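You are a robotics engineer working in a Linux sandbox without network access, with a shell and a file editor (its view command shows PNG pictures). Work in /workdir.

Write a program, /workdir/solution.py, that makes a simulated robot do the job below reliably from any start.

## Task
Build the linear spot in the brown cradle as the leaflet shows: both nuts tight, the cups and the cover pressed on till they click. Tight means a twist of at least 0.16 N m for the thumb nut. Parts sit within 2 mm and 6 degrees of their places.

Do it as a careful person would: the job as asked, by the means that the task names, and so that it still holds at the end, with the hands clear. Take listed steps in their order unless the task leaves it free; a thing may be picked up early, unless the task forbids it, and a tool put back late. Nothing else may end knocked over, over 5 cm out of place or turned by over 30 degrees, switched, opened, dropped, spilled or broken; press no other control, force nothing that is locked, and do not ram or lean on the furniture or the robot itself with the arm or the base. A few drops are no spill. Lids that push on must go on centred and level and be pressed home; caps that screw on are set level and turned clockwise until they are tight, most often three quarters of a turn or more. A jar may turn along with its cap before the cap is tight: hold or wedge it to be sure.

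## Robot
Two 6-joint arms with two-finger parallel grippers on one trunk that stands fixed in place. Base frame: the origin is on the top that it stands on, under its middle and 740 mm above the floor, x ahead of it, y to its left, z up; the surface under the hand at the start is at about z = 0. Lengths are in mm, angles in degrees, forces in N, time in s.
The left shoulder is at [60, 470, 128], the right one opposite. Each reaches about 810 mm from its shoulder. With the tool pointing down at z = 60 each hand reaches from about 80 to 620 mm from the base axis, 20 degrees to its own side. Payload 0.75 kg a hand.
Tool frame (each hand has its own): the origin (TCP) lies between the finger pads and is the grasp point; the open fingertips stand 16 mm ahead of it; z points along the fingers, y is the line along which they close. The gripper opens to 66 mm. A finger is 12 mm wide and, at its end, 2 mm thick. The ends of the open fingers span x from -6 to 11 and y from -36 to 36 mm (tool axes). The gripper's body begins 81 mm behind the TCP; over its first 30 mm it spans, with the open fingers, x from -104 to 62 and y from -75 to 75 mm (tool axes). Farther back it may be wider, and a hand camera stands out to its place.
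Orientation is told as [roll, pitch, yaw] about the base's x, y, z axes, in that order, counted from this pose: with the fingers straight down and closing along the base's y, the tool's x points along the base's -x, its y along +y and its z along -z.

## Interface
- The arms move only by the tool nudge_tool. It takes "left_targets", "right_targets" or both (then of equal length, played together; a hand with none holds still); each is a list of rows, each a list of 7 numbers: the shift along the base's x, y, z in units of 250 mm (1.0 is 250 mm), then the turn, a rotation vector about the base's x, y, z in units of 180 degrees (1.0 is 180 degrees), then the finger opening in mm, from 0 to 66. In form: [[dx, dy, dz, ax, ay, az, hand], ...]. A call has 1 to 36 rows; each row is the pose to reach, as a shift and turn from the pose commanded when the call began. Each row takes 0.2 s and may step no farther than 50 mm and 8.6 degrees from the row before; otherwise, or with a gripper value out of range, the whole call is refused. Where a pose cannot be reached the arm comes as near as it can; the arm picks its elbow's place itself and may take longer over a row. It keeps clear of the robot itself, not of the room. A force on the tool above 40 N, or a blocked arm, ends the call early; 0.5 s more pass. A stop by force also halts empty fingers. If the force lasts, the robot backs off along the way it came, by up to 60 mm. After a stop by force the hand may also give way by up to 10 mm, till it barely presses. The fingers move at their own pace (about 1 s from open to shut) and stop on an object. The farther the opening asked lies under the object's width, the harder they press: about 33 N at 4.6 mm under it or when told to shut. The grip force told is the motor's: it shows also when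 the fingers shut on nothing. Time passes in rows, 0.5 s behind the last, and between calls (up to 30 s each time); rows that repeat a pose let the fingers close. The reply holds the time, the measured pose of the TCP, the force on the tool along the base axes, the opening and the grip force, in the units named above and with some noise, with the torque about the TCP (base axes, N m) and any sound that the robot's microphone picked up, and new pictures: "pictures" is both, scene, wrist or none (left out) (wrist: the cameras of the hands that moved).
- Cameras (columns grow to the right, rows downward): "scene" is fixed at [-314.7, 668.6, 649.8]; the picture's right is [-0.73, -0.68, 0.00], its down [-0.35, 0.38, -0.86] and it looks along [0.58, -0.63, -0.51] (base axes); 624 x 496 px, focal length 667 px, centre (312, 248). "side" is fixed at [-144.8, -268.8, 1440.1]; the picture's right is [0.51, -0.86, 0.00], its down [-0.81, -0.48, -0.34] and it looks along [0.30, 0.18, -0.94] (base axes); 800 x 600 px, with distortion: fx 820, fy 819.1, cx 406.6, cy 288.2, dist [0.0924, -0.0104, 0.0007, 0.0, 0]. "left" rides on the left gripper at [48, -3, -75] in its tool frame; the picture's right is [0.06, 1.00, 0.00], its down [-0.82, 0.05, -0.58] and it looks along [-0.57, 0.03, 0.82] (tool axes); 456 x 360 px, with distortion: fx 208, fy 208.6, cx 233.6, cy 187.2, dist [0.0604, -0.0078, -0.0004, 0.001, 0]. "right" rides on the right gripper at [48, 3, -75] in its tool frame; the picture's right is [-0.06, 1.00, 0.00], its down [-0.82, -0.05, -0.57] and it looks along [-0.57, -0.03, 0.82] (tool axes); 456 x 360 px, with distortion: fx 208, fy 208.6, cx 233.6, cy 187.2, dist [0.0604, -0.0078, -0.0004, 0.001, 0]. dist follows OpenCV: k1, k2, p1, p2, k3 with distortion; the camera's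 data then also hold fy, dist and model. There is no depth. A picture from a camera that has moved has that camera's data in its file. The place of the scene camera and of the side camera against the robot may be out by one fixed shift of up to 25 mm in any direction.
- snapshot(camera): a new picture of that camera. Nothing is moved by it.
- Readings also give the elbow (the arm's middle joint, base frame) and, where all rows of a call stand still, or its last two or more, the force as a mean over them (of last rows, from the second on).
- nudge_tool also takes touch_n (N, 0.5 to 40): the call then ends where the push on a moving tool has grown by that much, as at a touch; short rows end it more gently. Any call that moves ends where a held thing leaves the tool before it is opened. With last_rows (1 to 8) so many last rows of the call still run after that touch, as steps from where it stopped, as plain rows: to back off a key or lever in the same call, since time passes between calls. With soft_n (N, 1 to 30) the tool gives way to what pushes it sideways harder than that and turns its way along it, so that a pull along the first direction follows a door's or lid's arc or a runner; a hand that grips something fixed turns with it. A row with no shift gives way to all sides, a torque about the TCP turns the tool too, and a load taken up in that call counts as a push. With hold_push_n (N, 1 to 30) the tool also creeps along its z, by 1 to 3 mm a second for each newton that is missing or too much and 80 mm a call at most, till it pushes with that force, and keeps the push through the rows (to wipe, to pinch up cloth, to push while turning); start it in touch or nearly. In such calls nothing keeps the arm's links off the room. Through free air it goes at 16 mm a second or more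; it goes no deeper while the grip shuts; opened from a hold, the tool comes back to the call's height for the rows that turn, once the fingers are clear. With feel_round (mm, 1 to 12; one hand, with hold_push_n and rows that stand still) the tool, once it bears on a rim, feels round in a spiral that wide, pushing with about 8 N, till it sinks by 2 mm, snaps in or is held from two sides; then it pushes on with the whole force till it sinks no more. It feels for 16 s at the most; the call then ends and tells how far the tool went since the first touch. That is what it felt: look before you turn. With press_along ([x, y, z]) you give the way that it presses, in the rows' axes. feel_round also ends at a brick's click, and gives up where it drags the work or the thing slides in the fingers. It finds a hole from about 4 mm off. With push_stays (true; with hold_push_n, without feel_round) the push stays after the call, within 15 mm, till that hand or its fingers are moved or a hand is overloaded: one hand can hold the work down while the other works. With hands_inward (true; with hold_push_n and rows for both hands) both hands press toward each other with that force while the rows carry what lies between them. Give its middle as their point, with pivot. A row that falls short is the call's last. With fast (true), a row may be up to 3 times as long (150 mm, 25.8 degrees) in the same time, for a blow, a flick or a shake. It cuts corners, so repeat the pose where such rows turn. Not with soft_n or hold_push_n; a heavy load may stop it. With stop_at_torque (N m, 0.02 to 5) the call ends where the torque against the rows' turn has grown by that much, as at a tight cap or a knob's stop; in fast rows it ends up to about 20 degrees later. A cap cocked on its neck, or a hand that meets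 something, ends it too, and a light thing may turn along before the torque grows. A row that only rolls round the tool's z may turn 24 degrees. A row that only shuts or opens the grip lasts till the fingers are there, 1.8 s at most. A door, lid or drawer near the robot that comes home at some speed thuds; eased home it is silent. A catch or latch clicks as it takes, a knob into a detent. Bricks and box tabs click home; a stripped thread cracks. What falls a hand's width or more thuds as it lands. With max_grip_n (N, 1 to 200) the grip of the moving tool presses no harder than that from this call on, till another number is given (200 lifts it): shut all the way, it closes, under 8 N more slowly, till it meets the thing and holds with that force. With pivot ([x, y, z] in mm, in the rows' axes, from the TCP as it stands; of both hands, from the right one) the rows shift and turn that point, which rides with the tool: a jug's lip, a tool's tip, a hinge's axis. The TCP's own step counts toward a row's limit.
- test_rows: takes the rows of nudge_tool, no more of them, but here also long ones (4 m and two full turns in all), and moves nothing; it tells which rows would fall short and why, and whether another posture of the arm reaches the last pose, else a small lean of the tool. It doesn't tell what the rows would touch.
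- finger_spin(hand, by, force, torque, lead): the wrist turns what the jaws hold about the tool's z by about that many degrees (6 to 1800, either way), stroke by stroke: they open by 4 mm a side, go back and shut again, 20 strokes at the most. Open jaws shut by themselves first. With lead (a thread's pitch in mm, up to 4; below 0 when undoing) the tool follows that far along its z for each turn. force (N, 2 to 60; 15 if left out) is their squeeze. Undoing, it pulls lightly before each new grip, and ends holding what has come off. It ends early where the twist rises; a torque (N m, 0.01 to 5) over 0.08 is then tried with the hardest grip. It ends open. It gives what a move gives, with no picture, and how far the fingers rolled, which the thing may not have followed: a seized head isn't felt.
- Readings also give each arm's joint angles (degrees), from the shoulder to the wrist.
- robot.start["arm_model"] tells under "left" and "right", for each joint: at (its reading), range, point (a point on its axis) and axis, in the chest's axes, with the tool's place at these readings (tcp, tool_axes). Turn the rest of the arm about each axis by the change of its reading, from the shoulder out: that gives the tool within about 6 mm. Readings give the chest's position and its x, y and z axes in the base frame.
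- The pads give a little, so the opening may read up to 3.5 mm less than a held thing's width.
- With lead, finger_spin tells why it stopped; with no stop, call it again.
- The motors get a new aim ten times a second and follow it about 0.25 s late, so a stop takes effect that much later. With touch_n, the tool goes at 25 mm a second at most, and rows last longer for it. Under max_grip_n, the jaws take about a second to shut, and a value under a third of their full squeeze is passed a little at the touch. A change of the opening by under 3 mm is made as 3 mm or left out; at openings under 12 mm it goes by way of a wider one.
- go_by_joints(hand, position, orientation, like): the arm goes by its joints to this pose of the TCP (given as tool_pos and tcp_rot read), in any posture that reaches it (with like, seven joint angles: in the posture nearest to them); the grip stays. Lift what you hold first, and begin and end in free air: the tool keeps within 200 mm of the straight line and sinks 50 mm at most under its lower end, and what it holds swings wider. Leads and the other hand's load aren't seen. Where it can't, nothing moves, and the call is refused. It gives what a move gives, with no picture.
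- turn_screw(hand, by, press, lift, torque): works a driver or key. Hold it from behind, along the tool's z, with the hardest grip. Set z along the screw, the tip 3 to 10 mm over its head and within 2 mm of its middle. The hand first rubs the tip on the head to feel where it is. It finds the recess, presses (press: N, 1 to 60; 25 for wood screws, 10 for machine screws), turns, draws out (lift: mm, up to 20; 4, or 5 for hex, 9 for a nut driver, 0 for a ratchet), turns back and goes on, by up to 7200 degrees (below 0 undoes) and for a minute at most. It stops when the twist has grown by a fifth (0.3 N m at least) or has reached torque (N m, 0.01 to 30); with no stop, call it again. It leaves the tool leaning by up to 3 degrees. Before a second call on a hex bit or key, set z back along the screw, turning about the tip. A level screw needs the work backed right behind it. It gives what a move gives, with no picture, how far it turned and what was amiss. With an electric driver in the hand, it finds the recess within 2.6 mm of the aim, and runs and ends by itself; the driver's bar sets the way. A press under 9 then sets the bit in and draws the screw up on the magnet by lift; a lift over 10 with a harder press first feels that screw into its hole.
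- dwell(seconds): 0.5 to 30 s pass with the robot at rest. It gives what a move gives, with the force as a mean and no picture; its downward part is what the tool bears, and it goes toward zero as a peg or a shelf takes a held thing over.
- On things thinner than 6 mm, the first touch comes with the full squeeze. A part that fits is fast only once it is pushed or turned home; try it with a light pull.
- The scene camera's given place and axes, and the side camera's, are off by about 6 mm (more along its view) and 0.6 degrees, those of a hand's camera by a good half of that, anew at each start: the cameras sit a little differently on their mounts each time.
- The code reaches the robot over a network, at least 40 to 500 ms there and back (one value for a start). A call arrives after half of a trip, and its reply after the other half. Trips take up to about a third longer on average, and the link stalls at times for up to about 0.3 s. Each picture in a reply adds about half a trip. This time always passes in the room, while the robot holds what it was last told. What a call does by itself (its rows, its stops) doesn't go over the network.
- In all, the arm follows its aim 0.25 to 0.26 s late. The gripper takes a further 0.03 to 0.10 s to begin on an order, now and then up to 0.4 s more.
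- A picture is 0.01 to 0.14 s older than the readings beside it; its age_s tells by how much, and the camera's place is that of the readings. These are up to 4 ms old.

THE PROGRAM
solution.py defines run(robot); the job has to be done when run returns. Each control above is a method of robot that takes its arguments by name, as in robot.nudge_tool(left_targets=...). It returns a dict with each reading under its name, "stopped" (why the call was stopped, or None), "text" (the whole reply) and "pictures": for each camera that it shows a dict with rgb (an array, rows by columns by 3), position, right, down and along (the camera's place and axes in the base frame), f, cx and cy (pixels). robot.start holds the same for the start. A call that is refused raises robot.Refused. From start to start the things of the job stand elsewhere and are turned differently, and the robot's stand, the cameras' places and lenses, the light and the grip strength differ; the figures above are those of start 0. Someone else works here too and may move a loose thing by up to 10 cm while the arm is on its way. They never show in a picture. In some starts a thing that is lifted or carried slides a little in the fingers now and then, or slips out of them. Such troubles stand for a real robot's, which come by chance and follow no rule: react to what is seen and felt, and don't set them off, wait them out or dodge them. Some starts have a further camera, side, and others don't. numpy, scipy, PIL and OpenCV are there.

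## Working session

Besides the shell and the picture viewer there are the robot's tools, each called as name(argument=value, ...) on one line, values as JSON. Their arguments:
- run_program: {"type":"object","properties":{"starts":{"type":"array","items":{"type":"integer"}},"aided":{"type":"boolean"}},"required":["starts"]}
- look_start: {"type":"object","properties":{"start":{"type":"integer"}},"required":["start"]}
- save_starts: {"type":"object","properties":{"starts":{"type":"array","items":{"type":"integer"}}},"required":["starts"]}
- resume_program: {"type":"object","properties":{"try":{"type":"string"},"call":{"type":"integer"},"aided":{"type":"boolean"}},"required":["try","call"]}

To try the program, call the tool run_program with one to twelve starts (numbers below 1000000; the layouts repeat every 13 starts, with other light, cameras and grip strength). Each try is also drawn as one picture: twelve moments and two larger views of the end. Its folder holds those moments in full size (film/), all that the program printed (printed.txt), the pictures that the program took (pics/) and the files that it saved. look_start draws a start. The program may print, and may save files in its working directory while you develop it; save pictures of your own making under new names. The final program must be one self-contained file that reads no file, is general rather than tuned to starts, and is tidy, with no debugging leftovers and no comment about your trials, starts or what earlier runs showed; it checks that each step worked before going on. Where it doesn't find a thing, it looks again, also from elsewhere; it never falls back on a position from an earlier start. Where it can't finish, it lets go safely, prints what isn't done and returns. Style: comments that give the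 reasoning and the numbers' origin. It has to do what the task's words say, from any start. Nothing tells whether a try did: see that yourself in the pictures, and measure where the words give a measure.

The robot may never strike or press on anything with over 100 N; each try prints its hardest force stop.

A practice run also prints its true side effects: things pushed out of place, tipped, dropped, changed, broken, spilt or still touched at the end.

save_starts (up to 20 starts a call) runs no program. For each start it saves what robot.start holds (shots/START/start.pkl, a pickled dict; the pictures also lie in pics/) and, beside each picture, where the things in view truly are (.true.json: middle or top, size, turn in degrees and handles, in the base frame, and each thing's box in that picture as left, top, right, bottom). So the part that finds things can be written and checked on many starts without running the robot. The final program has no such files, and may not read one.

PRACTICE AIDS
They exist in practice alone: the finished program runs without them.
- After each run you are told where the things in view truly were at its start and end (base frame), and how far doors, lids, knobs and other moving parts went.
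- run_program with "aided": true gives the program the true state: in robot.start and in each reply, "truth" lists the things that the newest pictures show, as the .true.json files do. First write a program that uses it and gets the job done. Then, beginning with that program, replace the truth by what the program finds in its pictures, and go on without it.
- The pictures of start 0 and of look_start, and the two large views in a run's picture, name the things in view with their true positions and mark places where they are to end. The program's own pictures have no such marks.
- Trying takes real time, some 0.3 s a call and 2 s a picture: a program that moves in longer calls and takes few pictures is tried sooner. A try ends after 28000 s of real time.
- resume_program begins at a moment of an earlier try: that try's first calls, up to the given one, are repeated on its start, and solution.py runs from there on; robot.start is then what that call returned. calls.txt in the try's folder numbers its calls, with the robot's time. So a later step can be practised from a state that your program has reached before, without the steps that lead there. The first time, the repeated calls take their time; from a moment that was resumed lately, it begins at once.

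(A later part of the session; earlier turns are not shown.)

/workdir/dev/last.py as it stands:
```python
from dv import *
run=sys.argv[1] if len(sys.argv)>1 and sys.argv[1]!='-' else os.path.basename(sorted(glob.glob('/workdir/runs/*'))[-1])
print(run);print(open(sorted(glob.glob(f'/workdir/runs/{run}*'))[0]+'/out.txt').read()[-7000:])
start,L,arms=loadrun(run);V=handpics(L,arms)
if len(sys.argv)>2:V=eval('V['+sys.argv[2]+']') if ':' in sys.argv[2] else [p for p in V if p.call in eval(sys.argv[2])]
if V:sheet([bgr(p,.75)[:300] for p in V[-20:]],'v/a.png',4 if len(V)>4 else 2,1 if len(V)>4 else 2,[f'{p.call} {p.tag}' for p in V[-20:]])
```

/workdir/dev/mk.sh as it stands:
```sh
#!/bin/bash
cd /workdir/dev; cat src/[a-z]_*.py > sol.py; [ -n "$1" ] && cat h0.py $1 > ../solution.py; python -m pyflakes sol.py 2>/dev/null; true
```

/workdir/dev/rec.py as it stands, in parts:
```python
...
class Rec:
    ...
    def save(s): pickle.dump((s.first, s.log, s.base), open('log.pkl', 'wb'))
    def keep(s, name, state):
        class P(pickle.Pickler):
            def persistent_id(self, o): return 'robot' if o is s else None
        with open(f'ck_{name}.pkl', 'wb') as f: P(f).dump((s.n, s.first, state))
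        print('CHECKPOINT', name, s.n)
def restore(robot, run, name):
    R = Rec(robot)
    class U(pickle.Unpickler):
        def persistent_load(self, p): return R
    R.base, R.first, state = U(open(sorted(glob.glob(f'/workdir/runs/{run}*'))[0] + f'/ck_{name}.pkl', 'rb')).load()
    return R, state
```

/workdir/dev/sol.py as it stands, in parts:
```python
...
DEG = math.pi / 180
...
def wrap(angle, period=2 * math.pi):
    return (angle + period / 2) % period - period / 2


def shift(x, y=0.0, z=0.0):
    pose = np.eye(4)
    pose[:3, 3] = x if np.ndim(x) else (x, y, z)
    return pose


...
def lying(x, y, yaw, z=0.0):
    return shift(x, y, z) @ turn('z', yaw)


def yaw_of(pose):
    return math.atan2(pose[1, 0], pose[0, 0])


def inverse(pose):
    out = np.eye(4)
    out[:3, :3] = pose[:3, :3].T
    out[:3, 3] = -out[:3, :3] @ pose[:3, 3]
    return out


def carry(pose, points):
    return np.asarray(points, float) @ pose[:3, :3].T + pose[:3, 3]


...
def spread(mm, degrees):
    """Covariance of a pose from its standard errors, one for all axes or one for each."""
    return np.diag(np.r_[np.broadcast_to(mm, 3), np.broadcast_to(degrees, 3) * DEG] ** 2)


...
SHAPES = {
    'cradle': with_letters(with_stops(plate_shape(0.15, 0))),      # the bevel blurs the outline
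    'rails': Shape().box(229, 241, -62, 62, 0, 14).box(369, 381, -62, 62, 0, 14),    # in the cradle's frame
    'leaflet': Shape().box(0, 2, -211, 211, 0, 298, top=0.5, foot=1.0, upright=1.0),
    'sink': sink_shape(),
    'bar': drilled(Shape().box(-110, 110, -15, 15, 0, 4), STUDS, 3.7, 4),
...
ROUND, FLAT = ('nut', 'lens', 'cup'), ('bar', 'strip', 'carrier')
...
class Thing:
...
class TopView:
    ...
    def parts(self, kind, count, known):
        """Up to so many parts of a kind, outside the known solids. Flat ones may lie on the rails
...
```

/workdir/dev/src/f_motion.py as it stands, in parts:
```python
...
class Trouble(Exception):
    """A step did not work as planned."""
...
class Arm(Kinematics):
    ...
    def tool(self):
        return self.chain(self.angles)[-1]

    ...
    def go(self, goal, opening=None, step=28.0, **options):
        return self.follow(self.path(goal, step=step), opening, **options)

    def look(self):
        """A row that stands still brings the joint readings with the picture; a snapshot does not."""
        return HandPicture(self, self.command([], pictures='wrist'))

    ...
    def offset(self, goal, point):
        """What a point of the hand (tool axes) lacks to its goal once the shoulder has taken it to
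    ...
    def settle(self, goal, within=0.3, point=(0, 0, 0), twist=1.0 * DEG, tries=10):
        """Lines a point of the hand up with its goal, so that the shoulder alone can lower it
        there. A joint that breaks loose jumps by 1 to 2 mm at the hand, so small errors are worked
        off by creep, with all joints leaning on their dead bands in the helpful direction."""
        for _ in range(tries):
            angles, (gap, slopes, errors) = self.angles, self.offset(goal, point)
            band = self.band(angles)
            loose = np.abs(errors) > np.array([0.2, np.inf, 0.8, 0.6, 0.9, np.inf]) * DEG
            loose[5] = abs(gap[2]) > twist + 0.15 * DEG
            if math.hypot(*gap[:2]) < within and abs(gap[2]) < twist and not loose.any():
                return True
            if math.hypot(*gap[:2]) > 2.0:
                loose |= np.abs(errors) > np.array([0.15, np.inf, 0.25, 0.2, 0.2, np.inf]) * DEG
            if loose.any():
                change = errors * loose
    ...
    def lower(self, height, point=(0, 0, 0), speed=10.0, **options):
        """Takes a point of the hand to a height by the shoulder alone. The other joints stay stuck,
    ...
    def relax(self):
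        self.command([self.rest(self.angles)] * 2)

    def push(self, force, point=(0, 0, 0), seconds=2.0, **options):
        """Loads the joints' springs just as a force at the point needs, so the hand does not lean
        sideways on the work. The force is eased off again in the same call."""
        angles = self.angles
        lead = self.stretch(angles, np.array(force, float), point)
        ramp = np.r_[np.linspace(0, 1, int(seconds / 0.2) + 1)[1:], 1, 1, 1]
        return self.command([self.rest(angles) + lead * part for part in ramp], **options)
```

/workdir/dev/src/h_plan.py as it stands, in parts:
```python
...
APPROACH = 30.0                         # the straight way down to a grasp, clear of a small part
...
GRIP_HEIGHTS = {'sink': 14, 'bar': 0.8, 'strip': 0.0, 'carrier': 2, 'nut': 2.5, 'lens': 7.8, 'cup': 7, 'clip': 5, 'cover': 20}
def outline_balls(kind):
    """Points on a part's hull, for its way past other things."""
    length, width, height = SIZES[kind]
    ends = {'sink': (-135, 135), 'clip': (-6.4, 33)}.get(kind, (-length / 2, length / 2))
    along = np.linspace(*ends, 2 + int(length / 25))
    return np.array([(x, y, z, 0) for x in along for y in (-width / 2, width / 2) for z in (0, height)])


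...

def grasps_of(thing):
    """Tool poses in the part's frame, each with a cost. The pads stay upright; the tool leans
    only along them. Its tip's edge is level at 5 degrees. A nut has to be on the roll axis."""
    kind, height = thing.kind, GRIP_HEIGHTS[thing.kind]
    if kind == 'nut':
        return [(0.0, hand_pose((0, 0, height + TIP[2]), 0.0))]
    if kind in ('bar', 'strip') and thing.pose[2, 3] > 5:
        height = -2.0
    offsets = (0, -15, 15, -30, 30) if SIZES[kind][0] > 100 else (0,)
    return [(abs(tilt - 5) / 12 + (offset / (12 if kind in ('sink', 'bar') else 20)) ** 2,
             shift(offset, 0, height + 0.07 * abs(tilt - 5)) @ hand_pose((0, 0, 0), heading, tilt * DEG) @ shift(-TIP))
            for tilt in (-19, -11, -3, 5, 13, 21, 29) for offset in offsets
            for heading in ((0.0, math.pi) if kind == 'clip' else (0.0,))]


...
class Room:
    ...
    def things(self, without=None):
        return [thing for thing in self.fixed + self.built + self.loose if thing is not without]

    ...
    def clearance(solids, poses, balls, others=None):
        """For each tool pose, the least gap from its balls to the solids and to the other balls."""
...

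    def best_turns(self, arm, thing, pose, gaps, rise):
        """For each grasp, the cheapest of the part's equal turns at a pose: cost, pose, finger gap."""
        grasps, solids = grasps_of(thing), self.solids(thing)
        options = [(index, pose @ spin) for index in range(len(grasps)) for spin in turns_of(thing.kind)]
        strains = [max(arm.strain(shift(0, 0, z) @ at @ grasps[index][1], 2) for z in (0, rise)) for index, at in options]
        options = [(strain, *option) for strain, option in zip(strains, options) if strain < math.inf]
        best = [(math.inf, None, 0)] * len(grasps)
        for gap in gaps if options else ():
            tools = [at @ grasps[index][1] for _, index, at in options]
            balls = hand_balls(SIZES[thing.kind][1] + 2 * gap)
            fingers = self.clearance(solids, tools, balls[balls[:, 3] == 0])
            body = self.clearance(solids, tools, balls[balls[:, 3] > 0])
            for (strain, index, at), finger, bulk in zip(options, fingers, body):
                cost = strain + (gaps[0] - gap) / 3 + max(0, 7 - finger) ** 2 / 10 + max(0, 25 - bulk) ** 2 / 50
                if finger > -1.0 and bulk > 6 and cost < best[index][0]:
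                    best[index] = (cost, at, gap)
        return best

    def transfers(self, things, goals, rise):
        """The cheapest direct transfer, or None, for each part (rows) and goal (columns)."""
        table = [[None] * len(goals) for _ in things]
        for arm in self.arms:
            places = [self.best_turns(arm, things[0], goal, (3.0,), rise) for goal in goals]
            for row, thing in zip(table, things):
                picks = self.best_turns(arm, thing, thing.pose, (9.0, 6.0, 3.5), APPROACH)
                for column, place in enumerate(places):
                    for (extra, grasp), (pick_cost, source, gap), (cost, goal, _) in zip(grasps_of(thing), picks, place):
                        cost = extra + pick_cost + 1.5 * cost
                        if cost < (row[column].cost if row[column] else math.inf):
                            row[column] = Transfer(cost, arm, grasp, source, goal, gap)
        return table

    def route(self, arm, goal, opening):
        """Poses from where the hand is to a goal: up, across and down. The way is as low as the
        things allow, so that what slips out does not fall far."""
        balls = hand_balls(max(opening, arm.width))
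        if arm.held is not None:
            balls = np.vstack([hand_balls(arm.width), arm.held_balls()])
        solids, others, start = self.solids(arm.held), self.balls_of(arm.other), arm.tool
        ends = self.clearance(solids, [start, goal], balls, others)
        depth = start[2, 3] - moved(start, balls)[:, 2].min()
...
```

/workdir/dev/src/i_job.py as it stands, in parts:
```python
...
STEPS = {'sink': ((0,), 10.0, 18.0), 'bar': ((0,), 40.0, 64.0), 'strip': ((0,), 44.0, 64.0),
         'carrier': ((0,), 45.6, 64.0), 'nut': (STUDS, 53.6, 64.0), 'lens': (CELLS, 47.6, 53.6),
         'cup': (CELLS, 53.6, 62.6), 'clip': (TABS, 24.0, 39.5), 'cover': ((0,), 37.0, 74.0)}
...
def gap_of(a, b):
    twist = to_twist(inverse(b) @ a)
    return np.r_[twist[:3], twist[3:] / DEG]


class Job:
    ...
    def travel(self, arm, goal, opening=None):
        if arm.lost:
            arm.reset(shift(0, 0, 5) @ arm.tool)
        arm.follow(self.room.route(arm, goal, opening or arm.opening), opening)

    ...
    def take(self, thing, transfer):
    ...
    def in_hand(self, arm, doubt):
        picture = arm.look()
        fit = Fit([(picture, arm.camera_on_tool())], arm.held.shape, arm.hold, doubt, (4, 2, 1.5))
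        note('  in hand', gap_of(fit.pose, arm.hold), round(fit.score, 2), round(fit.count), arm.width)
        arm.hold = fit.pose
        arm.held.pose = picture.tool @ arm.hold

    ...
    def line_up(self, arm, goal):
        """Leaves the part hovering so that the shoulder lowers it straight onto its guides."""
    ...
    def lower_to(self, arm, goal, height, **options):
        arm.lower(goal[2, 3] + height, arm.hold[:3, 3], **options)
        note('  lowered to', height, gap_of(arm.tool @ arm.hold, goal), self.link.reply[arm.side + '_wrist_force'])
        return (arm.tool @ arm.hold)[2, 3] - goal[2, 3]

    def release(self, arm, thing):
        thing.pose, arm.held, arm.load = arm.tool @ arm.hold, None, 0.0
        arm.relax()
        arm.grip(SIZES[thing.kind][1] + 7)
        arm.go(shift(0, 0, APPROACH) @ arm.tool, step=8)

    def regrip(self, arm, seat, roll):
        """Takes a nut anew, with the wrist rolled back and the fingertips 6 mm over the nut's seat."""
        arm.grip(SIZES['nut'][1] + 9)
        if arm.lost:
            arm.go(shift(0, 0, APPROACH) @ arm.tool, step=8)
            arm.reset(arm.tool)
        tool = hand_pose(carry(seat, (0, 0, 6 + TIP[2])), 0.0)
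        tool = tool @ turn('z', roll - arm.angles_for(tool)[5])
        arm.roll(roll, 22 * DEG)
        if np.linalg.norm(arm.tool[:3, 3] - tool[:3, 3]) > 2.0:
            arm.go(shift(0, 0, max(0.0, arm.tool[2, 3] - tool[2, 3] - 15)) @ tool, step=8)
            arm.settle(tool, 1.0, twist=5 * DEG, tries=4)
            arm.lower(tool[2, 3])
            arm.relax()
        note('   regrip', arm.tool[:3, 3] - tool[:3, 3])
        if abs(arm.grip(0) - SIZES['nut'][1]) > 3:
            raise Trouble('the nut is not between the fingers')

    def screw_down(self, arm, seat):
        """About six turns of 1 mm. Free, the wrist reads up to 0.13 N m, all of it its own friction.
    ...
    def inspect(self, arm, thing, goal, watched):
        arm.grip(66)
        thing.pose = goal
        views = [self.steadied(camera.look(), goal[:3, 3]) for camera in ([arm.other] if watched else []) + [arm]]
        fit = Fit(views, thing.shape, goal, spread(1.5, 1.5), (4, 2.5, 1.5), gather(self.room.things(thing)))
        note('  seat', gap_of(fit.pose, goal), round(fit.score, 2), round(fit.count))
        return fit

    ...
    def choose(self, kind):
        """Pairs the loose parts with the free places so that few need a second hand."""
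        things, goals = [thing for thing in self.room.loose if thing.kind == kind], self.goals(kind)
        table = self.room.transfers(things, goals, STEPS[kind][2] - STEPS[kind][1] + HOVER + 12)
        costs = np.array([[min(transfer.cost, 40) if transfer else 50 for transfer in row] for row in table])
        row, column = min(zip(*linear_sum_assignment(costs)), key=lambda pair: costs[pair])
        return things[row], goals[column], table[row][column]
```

```bash
cd /workdir/dev; python last.py
```

```text
019_start0
d True  [ 0.07 -0.13 -0.11]
   steadied right [-0.14  0.46  0.33 -0.1  -0.43  0.13] 0.82 259
   alone [ 0.03 -0.02 -0.06  0.01  0.01 -0.  ] 0.96 24
  measured [ 0.03 -0.02 -0.05  0.01  0.01 -0.  ] 0.96 off [ 0.2   0.73  4.86 -0.03 -0.15  0.13]
  settled True  [ 0.04 -0.1  -0.11]
CHECKPOINT lens0_hover 376
  lowered to 6.0 [ 0.11 -0.26  4.61 -0.76  0.06  0.15] [-3.7, -4.8, 0.7]
  lowered to 1.0 [-0.33 -0.96  0.26 -1.31  0.24  0.2 ] [-2.0, -2.9, 0.7]
  lowered to -1.5 [-0.28 -0.93  0.29 -1.63  0.35  0.22] [-2.3, -4.7, 4.5]
   steadied right [-0.3   0.31  0.39 -0.08 -0.44  0.05] 0.88 291
  seat [-0.35 -0.56 -1.43  0.07  0.4  -0.01] 0.88 29
CHECKPOINT lens0 384
lens 384 822 right 3.963797474678885 [ 464.98 -468.1    -0.89] [330.17 -45.75  47.6 ] tilt 3.0000000000000444 9.0
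  refit lens [-0.14  0.19  0.6   0.04 -0.16  0.  ] 1.0 36
  refit lens [-0.2  -0.13  0.23  0.03 -0.19  0.  ] 1.0 39
  at grasp [-0.69  0.07  2.11  0.02 -0.33  0.9 ]
  width 19.1
  in hand [ 0.13 -0.72  0.05  0.09 -0.17  0.  ] 0.96 24 19.1
  lifted [ 0.01  0.04  0.09  0.24 -0.2   0.23]
  in hand [ 0.12  0.03 -0.07  0.15 -0.51  0.  ] 0.96 24 19.1
  in hand [ 0.11 -0.06 -0.07  0.08 -0.36 -0.  ] 1.0 23 19.1
   steadied right [-0.15  0.4   0.43 -0.07 -0.33  0.04] 0.83 312
   alone [ 0.32 -0.31 -0.42  0.1   0.14 -0.  ] 0.96 23
  measured [ 0.32 -0.31 -0.42  0.1   0.14 -0.  ] 0.96 off [0.33 0.66 5.21 0.02 0.05 0.02]
  settled False sssscscscc [ 0.13  0.05 -0.07]
   steadied right [-0.2   0.24  0.34 -0.08 -0.34  0.06] 0.83 308
   alone [ 0.    0.15 -0.01 -0.02 -0.01 -0.  ] 0.94 23
  measured [ 0.    0.15 -0.01 -0.02 -0.01 -0.  ] 0.94 off [ 0.36  1.46  1.47  0.16 -0.32  0.05]
  settled True ccccc [ 0.14  0.16 -0.09]
CHECKPOINT lens1_hover 421
  lowered to 6.0 [-0.3  -0.57  4.5  -0.34 -0.    0.13] [-2.6, -2.7, 0.9]
  lowered to 1.0 [-0.51 -0.51  1.32 -0.58  0.11  0.19] [0.2, 1.0, 0.9]
  lowered to -1.5 [-0.71 -0.49  0.03 -0.7   0.17  0.2 ] [-1.7, -0.5, 6.4]
   steadied right [-0.09  0.22  0.61 -0.08 -0.38 -0.04] 0.85 348
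  seat [-0.77 -0.78 -1.65  0.12  0.03 -0.01] 0.9 30
CHECKPOINT lens1 429
lens 429 940 left 3.963797474678885 [255.16 -14.44  -0.43] [330.55  50.25  47.6 ] tilt 3.0000000000000444 9.0
  refit lens [-0.19 -0.05  0.41  0.06 -0.12 -0.01] 0.95 37
  refit lens [-0.13 -0.08  0.11  0.02 -0.06 -0.  ] 1.0 38
  at grasp [-0.76  0.59  1.59 -0.4  -0.07 -0.42]
  width 19.5
  in hand [-0.02  0.96 -0.15  0.07 -0.1  -0.  ] 1.0 23 19.5
  lifted [ 0.02 -0.01  0.56  0.08 -0.29  0.03]
  in hand [ 0.11  0.03 -0.12  0.11 -0.26 -0.  ] 0.96 24 19.5
  in hand [ 0.11 -0.08 -0.02 -0.12 -0.34 -0.  ] 0.88 24 19.5
   steadied left [-0.26  0.   -0.09 -0.07 -0.06 -0.27] 0.86 153
   alone [-0.06  0.17 -0.13 -0.05 -0.05 -0.  ] 0.9 24
  measured [-0.06  0.17 -0.1  -0.05 -0.07 -0.  ] 0.86 off [-0.39 -0.46  4.26 -0.28  0.06  0.06]
  settled True ssc [ 0.13 -0.02 -0.07]
   steadied left [ 0.01 -0.02  0.15 -0.08 -0.03 -0.23] 0.82 160
   alone [ 0.12 -0.15 -0.06  0.03  0.02 -0.  ] 0.96 24
  measured [ 0.12 -0.15 -0.05  0.03  0.02 -0.  ] 0.92 off [ 0.13 -0.27  0.13  0.18 -0.06  0.07]
  settled True ccccccc [-0.13  0.06 -0.12]
CHECKPOINT lens2_hover 459
  lowered to 6.0 [ 0.07  0.43  6.16  0.41 -0.09  0.11] [0.8, -1.2, -1.0]
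  lowered to 1.0 [-0.13  0.13  0.62 -0.05  0.08  0.08] [-0.2, 1.6, 1.1]
  lowered to -1.5 [-0.3   0.21  0.34 -0.18  0.15  0.08] [-2.1, 4.0, 3.7]
   steadied left [-0.27  0.16 -0.15 -0.24  0.06 -0.28] 0.9 316
  seat [ 0.46  0.75 -2.   -0.26  1.79 -0.  ] 0.9 30
CHECKPOINT lens2 467
lens 467 1040 right 4.649033559294152 [112.39  -5.12  -0.22] [330.3  -13.75  47.6 ] tilt 10.999999999999993 9.0
  refit lens [ 0.09  0.01  0.29 -0.02 -0.03 -0.  ] 1.0 24
  refit lens [-0.1   0.05  0.27 -0.03 -0.05  0.  ] 1.0 27
  at grasp [-0.02 -1.05  2.16  0.64  0.55  0.17]
  width 19.1
  in hand [ 0.02 -0.31  0.2  -0.11 -0.13  0.  ] 0.95 22 19.1
  lifted [-0.04  0.12  0.24 -0.07 -0.2   0.17]
  in hand [ 0.03 -0.01  0.09 -0.12 -0.28 -0.  ] 0.99 22 19.1
  in hand [ 0.04 -0.04  0.09 -0.09 -0.14  0.  ] 0.76 22 19.1
  watch [-144.9    44.4    82.08]
   steadied left [-0.1   0.01  0.09 -0.   -0.05 -0.01] 0.88 625
   steadied right [ 0.09  0.29  0.19 -0.17 -0.16  0.06] 0.92 192
   alone [-0.24 -0.62 -0.74  0.32 -0.29  0.  ] 0.6 17
   alone [ 0.21 -0.23 -0.27  0.    0.14 -0.  ] 0.85 20
  measured [ 0.47 -0.17 -1.04  0.29 -0.16  0.  ] 0.72 off [ 1.58  0.11  5.12  0.25 -0.38 -0.23]
  settled True cccc [-0.05  0.01  0.36]
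   steadied left [ 0.03 -0.07  0.35  0.01 -0.07  0.01] 0.89 609
   steadied right [ 0.03  0.43  0.25 -0.13 -0.15  0.06] 0.91 192
   alone [ 0.02 -0.09 -0.02  0.09 -0.12  0.  ] 0.63 17
   alone [ 0.11 -0.02  0.17  0.02  0.01 -0.  ] 0.74 21
  measured [ 0.16 -0.01  0.03  0.07 -0.05  0.  ] 0.71 off [ 0.07  0.93  7.35  0.46 -0.27 -0.33]
  settled True  [-0.15  0.14  0.36]
CHECKPOINT lens3_hover 491
  lowered to 6.0 [ 0.39 -1.16  5.19 -0.67 -0.4  -0.31] [-0.4, -1.7, 0.6]
  lowered to 1.0 [ 0.18 -1.39  0.2  -1.08 -0.44 -0.32] [-1.2, -2.8, 1.2]
  lowered to -1.5 [ 0.12 -1.33  0.23 -1.11 -0.44 -0.31] [-1.6, -2.2, 4.5]
   steadied left [ 0.14  0.09  0.44 -0.01 -0.09  0.1 ] 0.87 588
   steadied right [ 0.03  0.35  0.19 -0.05 -0.09 -0.02] 0.83 353
  seat [-0.36 -0.37 -0.28  0.62 -1.3   0.  ] 0.97 50
CHECKPOINT lens3 500
lens 500 1115 left 6.674646749172441 [461.63  20.33  -0.58] [330.42  18.25  47.6 ] tilt 18.999999999999996 9.0
  refit lens [-0.11 -0.4   0.16 -0.    0.03 -0.  ] 1.0 17
  refit lens [-0.07 -0.28  0.14  0.03  0.   -0.  ] 1.0 20
  at grasp [-1.24  0.53  2.05 -0.43 -0.59 -0.23]
  width 19.1
  in hand [ 0.03  0.42  0.1  -0.01  0.01 -0.  ] 1.0 11 19.1
  lifted [-0.01  0.74 -0.69 -0.05  0.45 -0.09]
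  in hand [-0.03  0.02  0.11  0.04 -0.05 -0.  ] 1.0 11 19.1
  in hand [-0.69  0.06 -0.32 -0.09 -0.42  0.  ] 0.83 12 19.1
  watch [-160.53  -22.05  101.06]
   steadied right [-0.15  0.49  0.42 -0.11 -0.07  0.14] 0.88 405
   steadied left [-0.15 -0.18  0.41  0.02 -0.14 -0.04] 0.78 256
   alone [ 0.03 -0.07  0.13 -0.03 -0.11 -0.  ] 0.63 18
   alone [ 0.21 -0.02 -0.1  -0.01 -0.01  0.  ] 0.78 12
  measured [ 0.18 -0.11  0.03 -0.08 -0.11 -0.  ] 0.68 off [-0.55 -0.3   2.93  0.17 -0.04 -0.02]
  settled False cccssccccs [-0.05 -0.06 -0.25]
   steadied right [-0.32  0.51  0.44 -0.08 -0.08  0.14] 0.85 394
   steadied left [-0.2  -0.11  0.22  0.03 -0.16 -0.02] 0.79 248
   alone [ 0.12 -0.07  0.23  0.02  0.03  0.  ] 0.7 13
   alone [ 0.63 -0.23  0.14  0.06  0.13 -0.  ] 0.89 11
  measured [ 0.48 -0.43 -0.    0.08  0.07 -0.  ] 0.82 off [ 0.64 -0.15 -1.64  0.35  0.16  0.31]
  settled True ccccccc [ 0.02 -0.11 -0.35]
CHECKPOINT lens4_hover 538
  lowered to 6.0 [ 0.23 -0.56  4.53  0.28  0.13  0.46] [4.3, -5.3, -1.2]
  lowered to 1.0 [ 0.14 -0.8   0.8   0.48  0.06  0.51] [0.1, -0.3, 1.2]
  lowered to -1.5 [ 0.14 -0.84  0.5   0.47  0.05  0.52] [0.0, 1.3, 4.3]
   steadied right [-0.16  0.38  0.57 -0.08 -0.01  0.09] 0.87 390
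   steadied left [-0.14 -0.13  0.26  0.03 -0.13 -0.01] 0.77 386
  seat [-0.31 -0.32  0.08 -0.47 -0.97 -0.02] 0.92 52
CHECKPOINT lens4 547
```

```bash
cd /workdir/dev; head -3 ../runs/019_start0/out.txt; python - <<'EOF'
p='src/h_plan.py';s=open(p).read()
s=s.replace('''def grasps_of(thing):
    """Tool poses in the part's frame, each with a cost. The pads stay upright; the tool leans
    only along them. Its tip's edge is level at 5 degrees. A nut has to be on the roll axis."""
    kind, height = thing.kind, GRIP_HEIGHTS[thing.kind]
    if kind == 'nut':''','''def grasps_of(thing, to_fit):
    """Tool poses in the part's frame, each with a cost. The pads stay upright; the tool leans only
    along them. Its tip's edge is level at 5 degrees. A nut to be fitted has to be on the roll axis."""
    kind, height = thing.kind, GRIP_HEIGHTS[thing.kind]
    if kind == 'nut' and to_fit:''')
s=s.replace('''    def best_turns(self, arm, thing, pose, gaps, rise):''','''    def best_turns(self, arm, thing, grasps, pose, gaps, rise):''')
s=s.replace('''        grasps, solids = grasps_of(thing), self.solids(thing)
''','''        solids = self.solids(thing)
''')
s=s.replace('''    def transfers(self, things, goals, rise):''','''    def transfers(self, things, goals, rise, to_fit=True):''')
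s=s.replace('''            places = [self.best_turns(arm, things[0], goal, (3.0,), rise) for goal in goals]
            for row, thing in zip(table, things):
                picks = self.best_turns(arm, thing, thing.pose, (9.0, 6.0, 3.5), APPROACH)
                for column, place in enumerate(places):
                    for (extra, grasp), (pick_cost, source, gap), (cost, goal, _) in zip(grasps_of(thing), picks, place):''','''            grasps = grasps_of(things[0], to_fit)
            places = [self.best_turns(arm, things[0], grasps, goal, (3.0,), rise) for goal in goals]
            for row, thing in zip(table, things):
                picks = self.best_turns(arm, thing, grasps, thing.pose, (9.0, 6.0, 3.5), APPROACH)
                for column, place in enumerate(places):
                    for (extra, grasp), (pick_cost, source, gap), (cost, goal, _) in zip(grasps, picks, place):''')
s=s.replace('''    def route(self''','''    def free_spots(self, thing):
        """Places on the table with room round the part, nearest first to both shoulders."""
        solids, outline = self.solids(thing), outline_balls(thing.kind) + (0, 0, 0, 0)
        spots = [lying(x, y, yaw * DEG) for x in range(100, 480, 15) for y in range(-450, 451, 15)
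                 for yaw in ((0,) if thing.kind in ROUND else range(0, 360, 45))]
        gaps = self.clearance(solids, spots, outline)
        costs = [max(np.linalg.norm(spot[:2, 3] - arm.shoulder[:2]) for arm in self.arms) + 6 * max(0, 35 - gap)
                 for spot, gap in zip(spots, gaps)]
        return [spots[index] for index in np.argsort(costs) if gaps[index] > 15]

    def detour(self, thing, goal, rise):
        """A transfer to a place on the table from which a direct one is possible."""
        tried = []
        for spot in self.free_spots(thing):
            if len(tried) < 40 and all(np.abs(spot - other).max() > 0.1 and (
                    np.linalg.norm(spot[:2, 3] - other[:2, 3]) > 40 or abs(wrap(yaw_of(spot) - yaw_of(other))) > 0.1) for other in tried):
                tried.append(spot)
        there = self.transfers([thing], tried, APPROACH, False)[0]
        onward = self.transfers([Thing(thing.kind, spot) for spot in tried], [goal], rise)
        options = [(first.cost + second.cost, index) for index, (first, (second,)) in enumerate(zip(there, onward)) if first and second]
        if not options:
            raise Trouble('neither arm can bring the %s to its place' % thing.kind)
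        return there[min(options)[1]]

    def route(self''')
open(p,'w').write(s)
p='src/f_motion.py';s=open(p).read()
s=s.replace('''        for _ in range(tries):
            angles, (gap, slopes, errors) = self.angles, self.offset(goal, point)
''','''        height = carry(self.tool, point)[2]
        for _ in range(tries):
            if carry(self.tool, point)[2] < max(height - 6, min(height - 1, carry(goal, point)[2] + 2.5)):
                self.lower(height, point)
                self.relax()
            angles, (gap, slopes, errors) = self.angles, self.offset(goal, point)
''')
open(p,'w').write(s)
p='src/i_job.py';s=open(p).read()
s=s.replace('''    def regrip(self''','''    def set_down(self, arm, spot):
        thing = arm.held
        self.travel(arm, shift(0, 0, 15) @ spot @ inverse(arm.hold))
        self.in_hand(arm, spread(1, 1.5))
        arm.go(shift(0, 0, 4) @ spot @ inverse(arm.hold), step=5)
        self.lower_to(arm, spot, -1.5)
        self.release(arm, thing)
        thing.pose = lying(*thing.pose[:2, 3], yaw_of(thing.pose))

    def regrip(self''')
open(p,'w').write(s)
EOF
cat > x5.py <<'EOF'
def pick(R,job,kind):
      for attempt in range(4):
        thing,goal,tr=job.choose(kind);direct=tr is not None
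        if tr is None:
          t0=time.time();tr=job.room.detour(thing,goal,STEPS[kind][2]-STEPS[kind][1]+17);print('DETOUR',time.time()-t0)
        arm=tr.arm;print(kind,R.n,round(job.link.reply['t']),arm.side,tr.cost,thing.pose[:3,3],tr.goal[:3,3],'tilt',math.degrees(math.acos(-tr.grasp[2,2])),tr.gap)
        try: job.take(thing,tr)
        except Trouble as e:
          print(e);job.travel(arm,shift(0,0,120)@arm.tool,66);job.room.loose.remove(thing);job.room.loose+=TopView([arm.look()]).parts(kind,1,job.room.solids());continue
        if direct:return thing,tr.goal,arm
        job.set_down(arm,tr.goal)
def one(R,job,kind,name):
      R.tag=name
      thing,goal,arm=pick(R,job,kind)
      w=job.line_up(arm,goal);d=STEPS[kind][2]-STEPS[kind][1]
      R.keep(name+'_hover',(job,arm,goal,w))
      h=job.lower_to(arm,goal,d);h=job.lower_to(arm,goal,d-5)
      if h>d-2: print('BLOCKED');arm.look();arm.other.look();raise Trouble('blocked')
      h=job.lower_to(arm,goal,-1.5 if kind!='nut' else 3)
      if kind=='nut': job.screw_down(arm,goal)
      if kind=='cup':
        R.keep(name+'_on',(job,arm,goal,w))
        for F in (5,10,15,20,25,30):
          r=arm.push((0,0,-F),arm.hold[:3,3],1);print(F,r[arm.side+'_wrist_force'],gap_of(arm.tool@arm.hold,goal),arm.width);arm.relax()
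        arm.look();arm.other.look()
      job.release(arm,thing);f=job.inspect(arm,thing,goal,w);thing.pose=lying(*f.pose[:2,3],yaw_of(f.pose),goal[2,3]);job.room.loose.remove(thing);job.room.built.append(thing)
      R.keep(name,job)
import time
def run(robot):
  R,job=restore(robot,'019_start0','lens4')
  for t in job.room.things():t.shape=SHAPES[t.kind]
  try:
    one(R,job,'nut','nut2')
    one(R,job,'cup','cup0')
  except Exception: print(traceback.format_exc())
  finally:R.save()
EOF
./mk.sh x5.py; sed -i 's/\[-7000:\]/[-int(os.environ.get("N",7000)):]/' last.py
```

```text
NO TRANSFER nut [433.65  68.59  -0.56]
lens 356 777 right 3.963797474678885 [  48.17 -171.63   -0.17] [330.04 -77.75  47.6 ] tilt 3.0000000000000444 9.0
  refit lens [-0.17  0.02  0.44  0.04 -0.2  -0.  ] 1.0 35
```

resume_program(try="019_start0", call=547)

```text
start 0: the program ran to its end; ended at 1794 s after 223 calls; force stops 0; side effects: none; picture: runs/020_start0/film.png
truly, at the start (base frame, mm): heat sink middle [77.0, 219.0, 27.0], turned 77.0 degrees; copper bar middle [220.0, 327.0, 2.0], turned -98.0 degrees; led strip middle [362.0, 295.0, 15.0], turned -90.0 degrees; lens carrier middle [450.0, 237.0, 4.0], turned 155.0 degrees; spring clip middle [563.0, -363.0, 8.0], turned 99.0 degrees; spring clip middle [292.0, -386.0, 8.0], turned -79.0 degrees; cell lens middle [113.0, -3.0, 8.0], turned -161.0 degrees; cell lens middle [256.0, -12.0, 8.0], turned -151.0 degrees; cell lens middle [467.0, -465.0, 8.0], turned 14.0 degrees; cell lens middle [462.0, 24.0, 8.0], turned -163.0 degrees; thumb nut middle [268.0, 160.0, 7.0], turned 98.0 degrees; thumb nut middle [434.0, 72.0, 7.0], turned 114.0 degrees; glare cup middle [491.0, -43.0, 10.0], turned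 -69.0 degrees; glare cup middle [385.0, -164.0, 10.0], turned -94.0 degrees; glare cup middle [219.0, -342.0, 10.0], turned 174.0 degrees; glare cup middle [325.0, -279.0, 10.0], turned 169.0 degrees
truly, at the end (base frame, mm): heat sink middle [330.0, -10.0, 37.0], turned 90.0 degrees; copper bar middle [331.0, -11.0, 42.0], turned -90.0 degrees; led strip middle [331.0, -11.0, 45.0], turned -90.0 degrees; lens carrier middle [331.0, -10.0, 50.0], turned 90.0 degrees; spring clip middle [563.0, -363.0, 8.0], turned 99.0 degrees; spring clip middle [292.0, -386.0, 8.0], turned -79.0 degrees; cell lens middle [473.0, -80.0, 11.0], turned 137.0 degrees; cell lens middle [331.0, -75.0, 55.0], turned 167.0 degrees; cell lens middle [426.0, 50.0, 8.0], turned 65.0 degrees; cell lens middle [331.0, -42.0, 55.0], turned -62.0 degrees; thumb nut middle [330.0, 88.0, 61.0], turned 135.0 degrees; thumb nut middle [330.0, -108.0, 61.0], turned 87.0 degrees; glare cup middle [491.0, -43.0, 10.0], turned -69.0 degrees; glare cup middle [385.0, -164.0, 10.0], turned -94.0 degrees; glare cup middle [331.0, -74.0, 64.0], turned -70.0 degrees; glare cup middle [325.0, -279.0, 10.0], turned 169.0 degrees
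```

```bash
cd /workdir/dev; N=9000 python last.py | grep -v "steadied\|alone"
```

```text
020_start0
DETOUR 5.456147193908691
nut 547 1242 left 0.001834277668273482 [433.65  68.59  -0.56] [160.   0.   0.] tilt 4.999999999999992 9.0
  refit nut [-0.12  0.11  0.19 -0.23  0.02 -0.  ] 0.91 64
  refit nut [ 0.03 -0.02 -0.07  0.04  0.01  0.  ] 0.76 67
  at grasp [-0.68 -0.28  1.09 -0.2  -0.26  0.16]
  width 21.4
  in hand [-0.08 -0.25 -0.01  0.03  0.    0.01] 0.76 42 21.4
  lifted [ 0.03  0.45  0.16  0.02 -0.02  0.09]
  in hand [-0.08 -0.05  0.13 -0.02 -0.36  0.  ] 0.76 42 21.4
  in hand [-0.02  0.03 -0.38 -0.31 -0.13  0.  ] 0.67 42 21.4
  lowered to -1.5 [ 1.2   0.28 -0.26  0.12 -0.1   0.3 ] [0.5, 0.2, 7.2]
nut 571 1296 right 3.38813911656925 [159.35  -1.05   0.  ] [ 328.73 -110.75   53.6 ] tilt 0.0 9.0
  refit nut [-0.42 -0.05  0.42 -0.1  -0.08 -0.01] 0.89 64
  refit nut [-0.08 -0.02  0.04  0.01 -0.01  0.  ] 0.85 66
  at grasp [ 0.39 -0.55  1.59  0.3  -0.16  0.01]
  width 21.8
  in hand [ 0.13 -0.47 -0.48  0.14  0.27  0.03] 0.76 44 21.8
  lifted [ 0.01  0.11  0.26 -0.01  0.07  0.07]
  in hand [ 0.43  0.04 -0.84  0.05  0.66 -0.  ] 0.81 45 21.8
  in hand [ 0.6   0.04 -1.12 -0.17  0.18  0.01] 0.84 46 21.8
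  measured [ 0.13 -0.11 -0.43  0.15 -0.63  0.  ] 0.76 off [ 0.06  1.42  2.14  0.21 -0.67  0.01]
  settled False ccccsccscc [ 0.25  0.69 -0.15]
  measured [ 0.04  0.06 -0.09  0.02 -0.03  0.  ] 0.74 off [-0.15 -0.07  3.37  0.13 -0.78  0.17]
  settled False cccccsccss [-0.97 -0.01 -0.23]
CHECKPOINT nut2_hover 614
  lowered to 10.399999999999999 [ 0.95 -1.14  8.35  0.01  0.08  0.22] [-1.5, -0.7, -0.4]
  lowered to 5.399999999999999 [ 1.11 -0.9   6.3   0.02  0.22  0.3 ] [-1.2, -1.8, 3.2]
  lowered to 3 [ 1.45 -0.17  3.37  0.08  0.41  0.33] [-0.2, -1.8, 4.1]
   regrip [-0.18  0.36  1.1 ]
   regrip [-2.19  1.03 -0.96]
   regrip [-1.08 -1.08 -1.64]
   regrip [-1.11 -0.99 -2.04]
   regrip [-1.08 -0.92 -1.04]
   regrip [-1.67 -0.83 -1.12]
   regrip [-0.49 -0.51 -1.38]
   regrip [-1.7  -1.36 -0.5 ]
   regrip [ 0.19 -0.54 -0.85]
STOP 698 nut2 stopped in row 19 (right hand): the torque grew by the amount asked; the commanded pose is now the measured one
  # 698 {'stopped in row 19 (right hand)': 'the torque grew by the amount asked; the commanded pose is now the measured one'}
   regrip [ 0.59 -0.43 -1.74]
   torques [0.09, 0.19, 0.23, 0.25]
  seat [ 0.07 -0.76 -0.33 -0.46  1.99 -0.01] 0.96 56
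CHECKPOINT nut2 721
cup 721 1706 right 0.061079816440963934 [ 216.57 -344.44    0.01] [330.04 -77.75  53.6 ] tilt 4.999999999999992 9.0
  refit cup [-0.24 -0.05 -0.89 -0.35 -0.28  0.16] 0.83 71
  refit cup [ 0.46  0.07 -0.41 -0.06 -0.2   0.  ] 0.76 72
  at grasp [ 0.66 -1.78  0.74  0.13 -0.08 -1.16]
  width 27.1
  in hand [ 0.29 -1.49 -0.3  -0.43  0.49  0.06] 0.72 45 27.1
  lifted [ 0.07 -0.35  0.42 -0.21  0.    0.42]
  in hand [-0.09  0.   -0.31 -0.12  2.78  0.  ] 0.88 45 27.1
  in hand [-0.15 -0.05 -0.25 -1.18  2.32  0.  ] 0.78 46 27.1
  measured [-0.09 -0.63  0.7   0.17  0.25  0.  ] 0.82 off [ 1.21  0.08  4.49 -0.06  0.23  0.08]
  settled True scc [ 0.08  0.13 -0.07]
  measured [-0.06 -0.05 -0.07 -0.   -0.01  0.  ] 0.84 off [ 0.44 -0.38  5.27 -0.46 -0.53  0.07]
  settled True  [ 0.03  0.06 -0.06]
CHECKPOINT cup0_hover 748
  lowered to 9.0 [ 0.73 -0.94  9.57 -0.35 -0.26  0.03] [-1.2, 0.3, 0.6]
  lowered to 4.0 [ 0.44 -0.97  4.   -0.13  0.21 -0.12] [0.2, 0.7, 1.1]
  lowered to -1.5 [ 1.99 -0.56  0.29  0.02  0.36 -0.19] [-1.2, -0.8, 3.1]
CHECKPOINT cup0_on 751
5 [-0.7, 0.5, 3.2] [ 2.11 -0.76  0.3  -0.    0.36 -0.14] 27.1
10 [0.8, 1.1, 7.9] [ 1.97 -0.66 -0.31 -0.13  0.43 -0.15] 27.1
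15 [1.4, 4.6, 13.0] [ 1.85 -0.53 -0.58 -0.19  0.41 -0.24] 27.1
  # 758 {'heard': 'snap'}
20 [3.4, 4.7, 15.6] [ 2.33 -0.62 -1.71 -0.33  0.34 -0.19] 27.1
25 [2.4, 5.1, 22.7] [ 2.25 -0.57 -2.01 -0.62  0.52 -0.22] 27.1
30 [3.1, 3.9, 25.0] [ 2.31 -0.48 -2.23 -0.73  0.56 -0.23] 27.1
  seat [ 0.56  0.18 -1.6  -0.42  3.63  0.  ] 0.89 62
CHECKPOINT cup0 770
```

View /workdir/runs/020_start0/film.png

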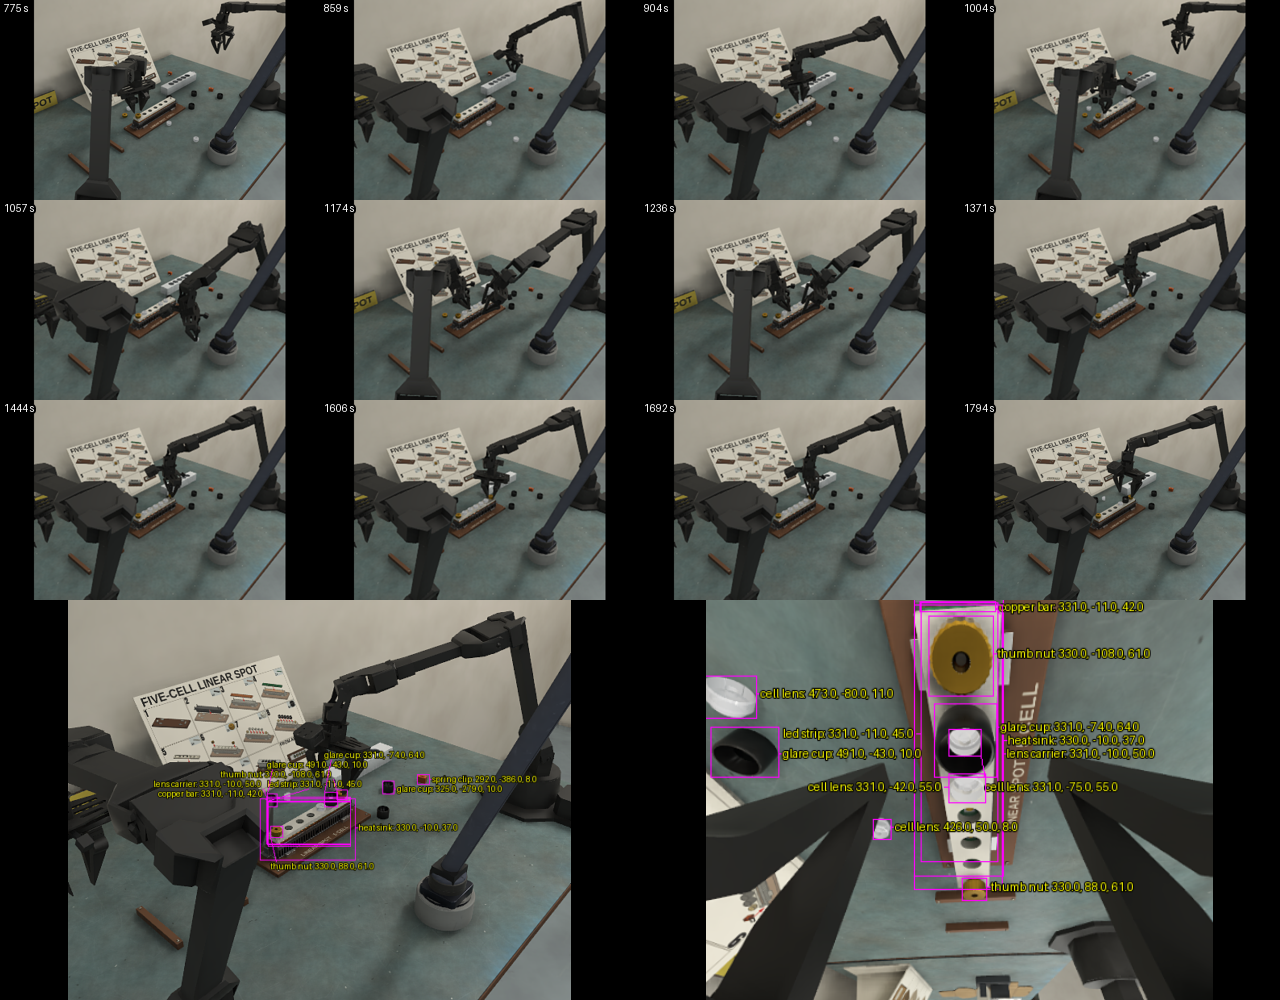

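```bash
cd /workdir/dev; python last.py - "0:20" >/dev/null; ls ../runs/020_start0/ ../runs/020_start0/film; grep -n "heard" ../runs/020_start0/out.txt
```

```text
../runs/020_start0/:
calls.txt
ck_cup0.pkl
ck_cup0_hover.pkl
ck_cup0_on.pkl
ck_nut2.pkl
ck_nut2_hover.pkl
film
film.png
log.pkl
out.txt
pics
printed.txt
solution.py

../runs/020_start0/film:
00_775s.png
01_859s.png
02_904s.png
03_1004s.png
04_1057s.png
05_1174s.png
06_1236s.png
07_1371s.png
08_1444s.png
09_1606s.png
10_1692s.png
11_1794s.png
74:  # 758 {'heard': 'snap'}
```

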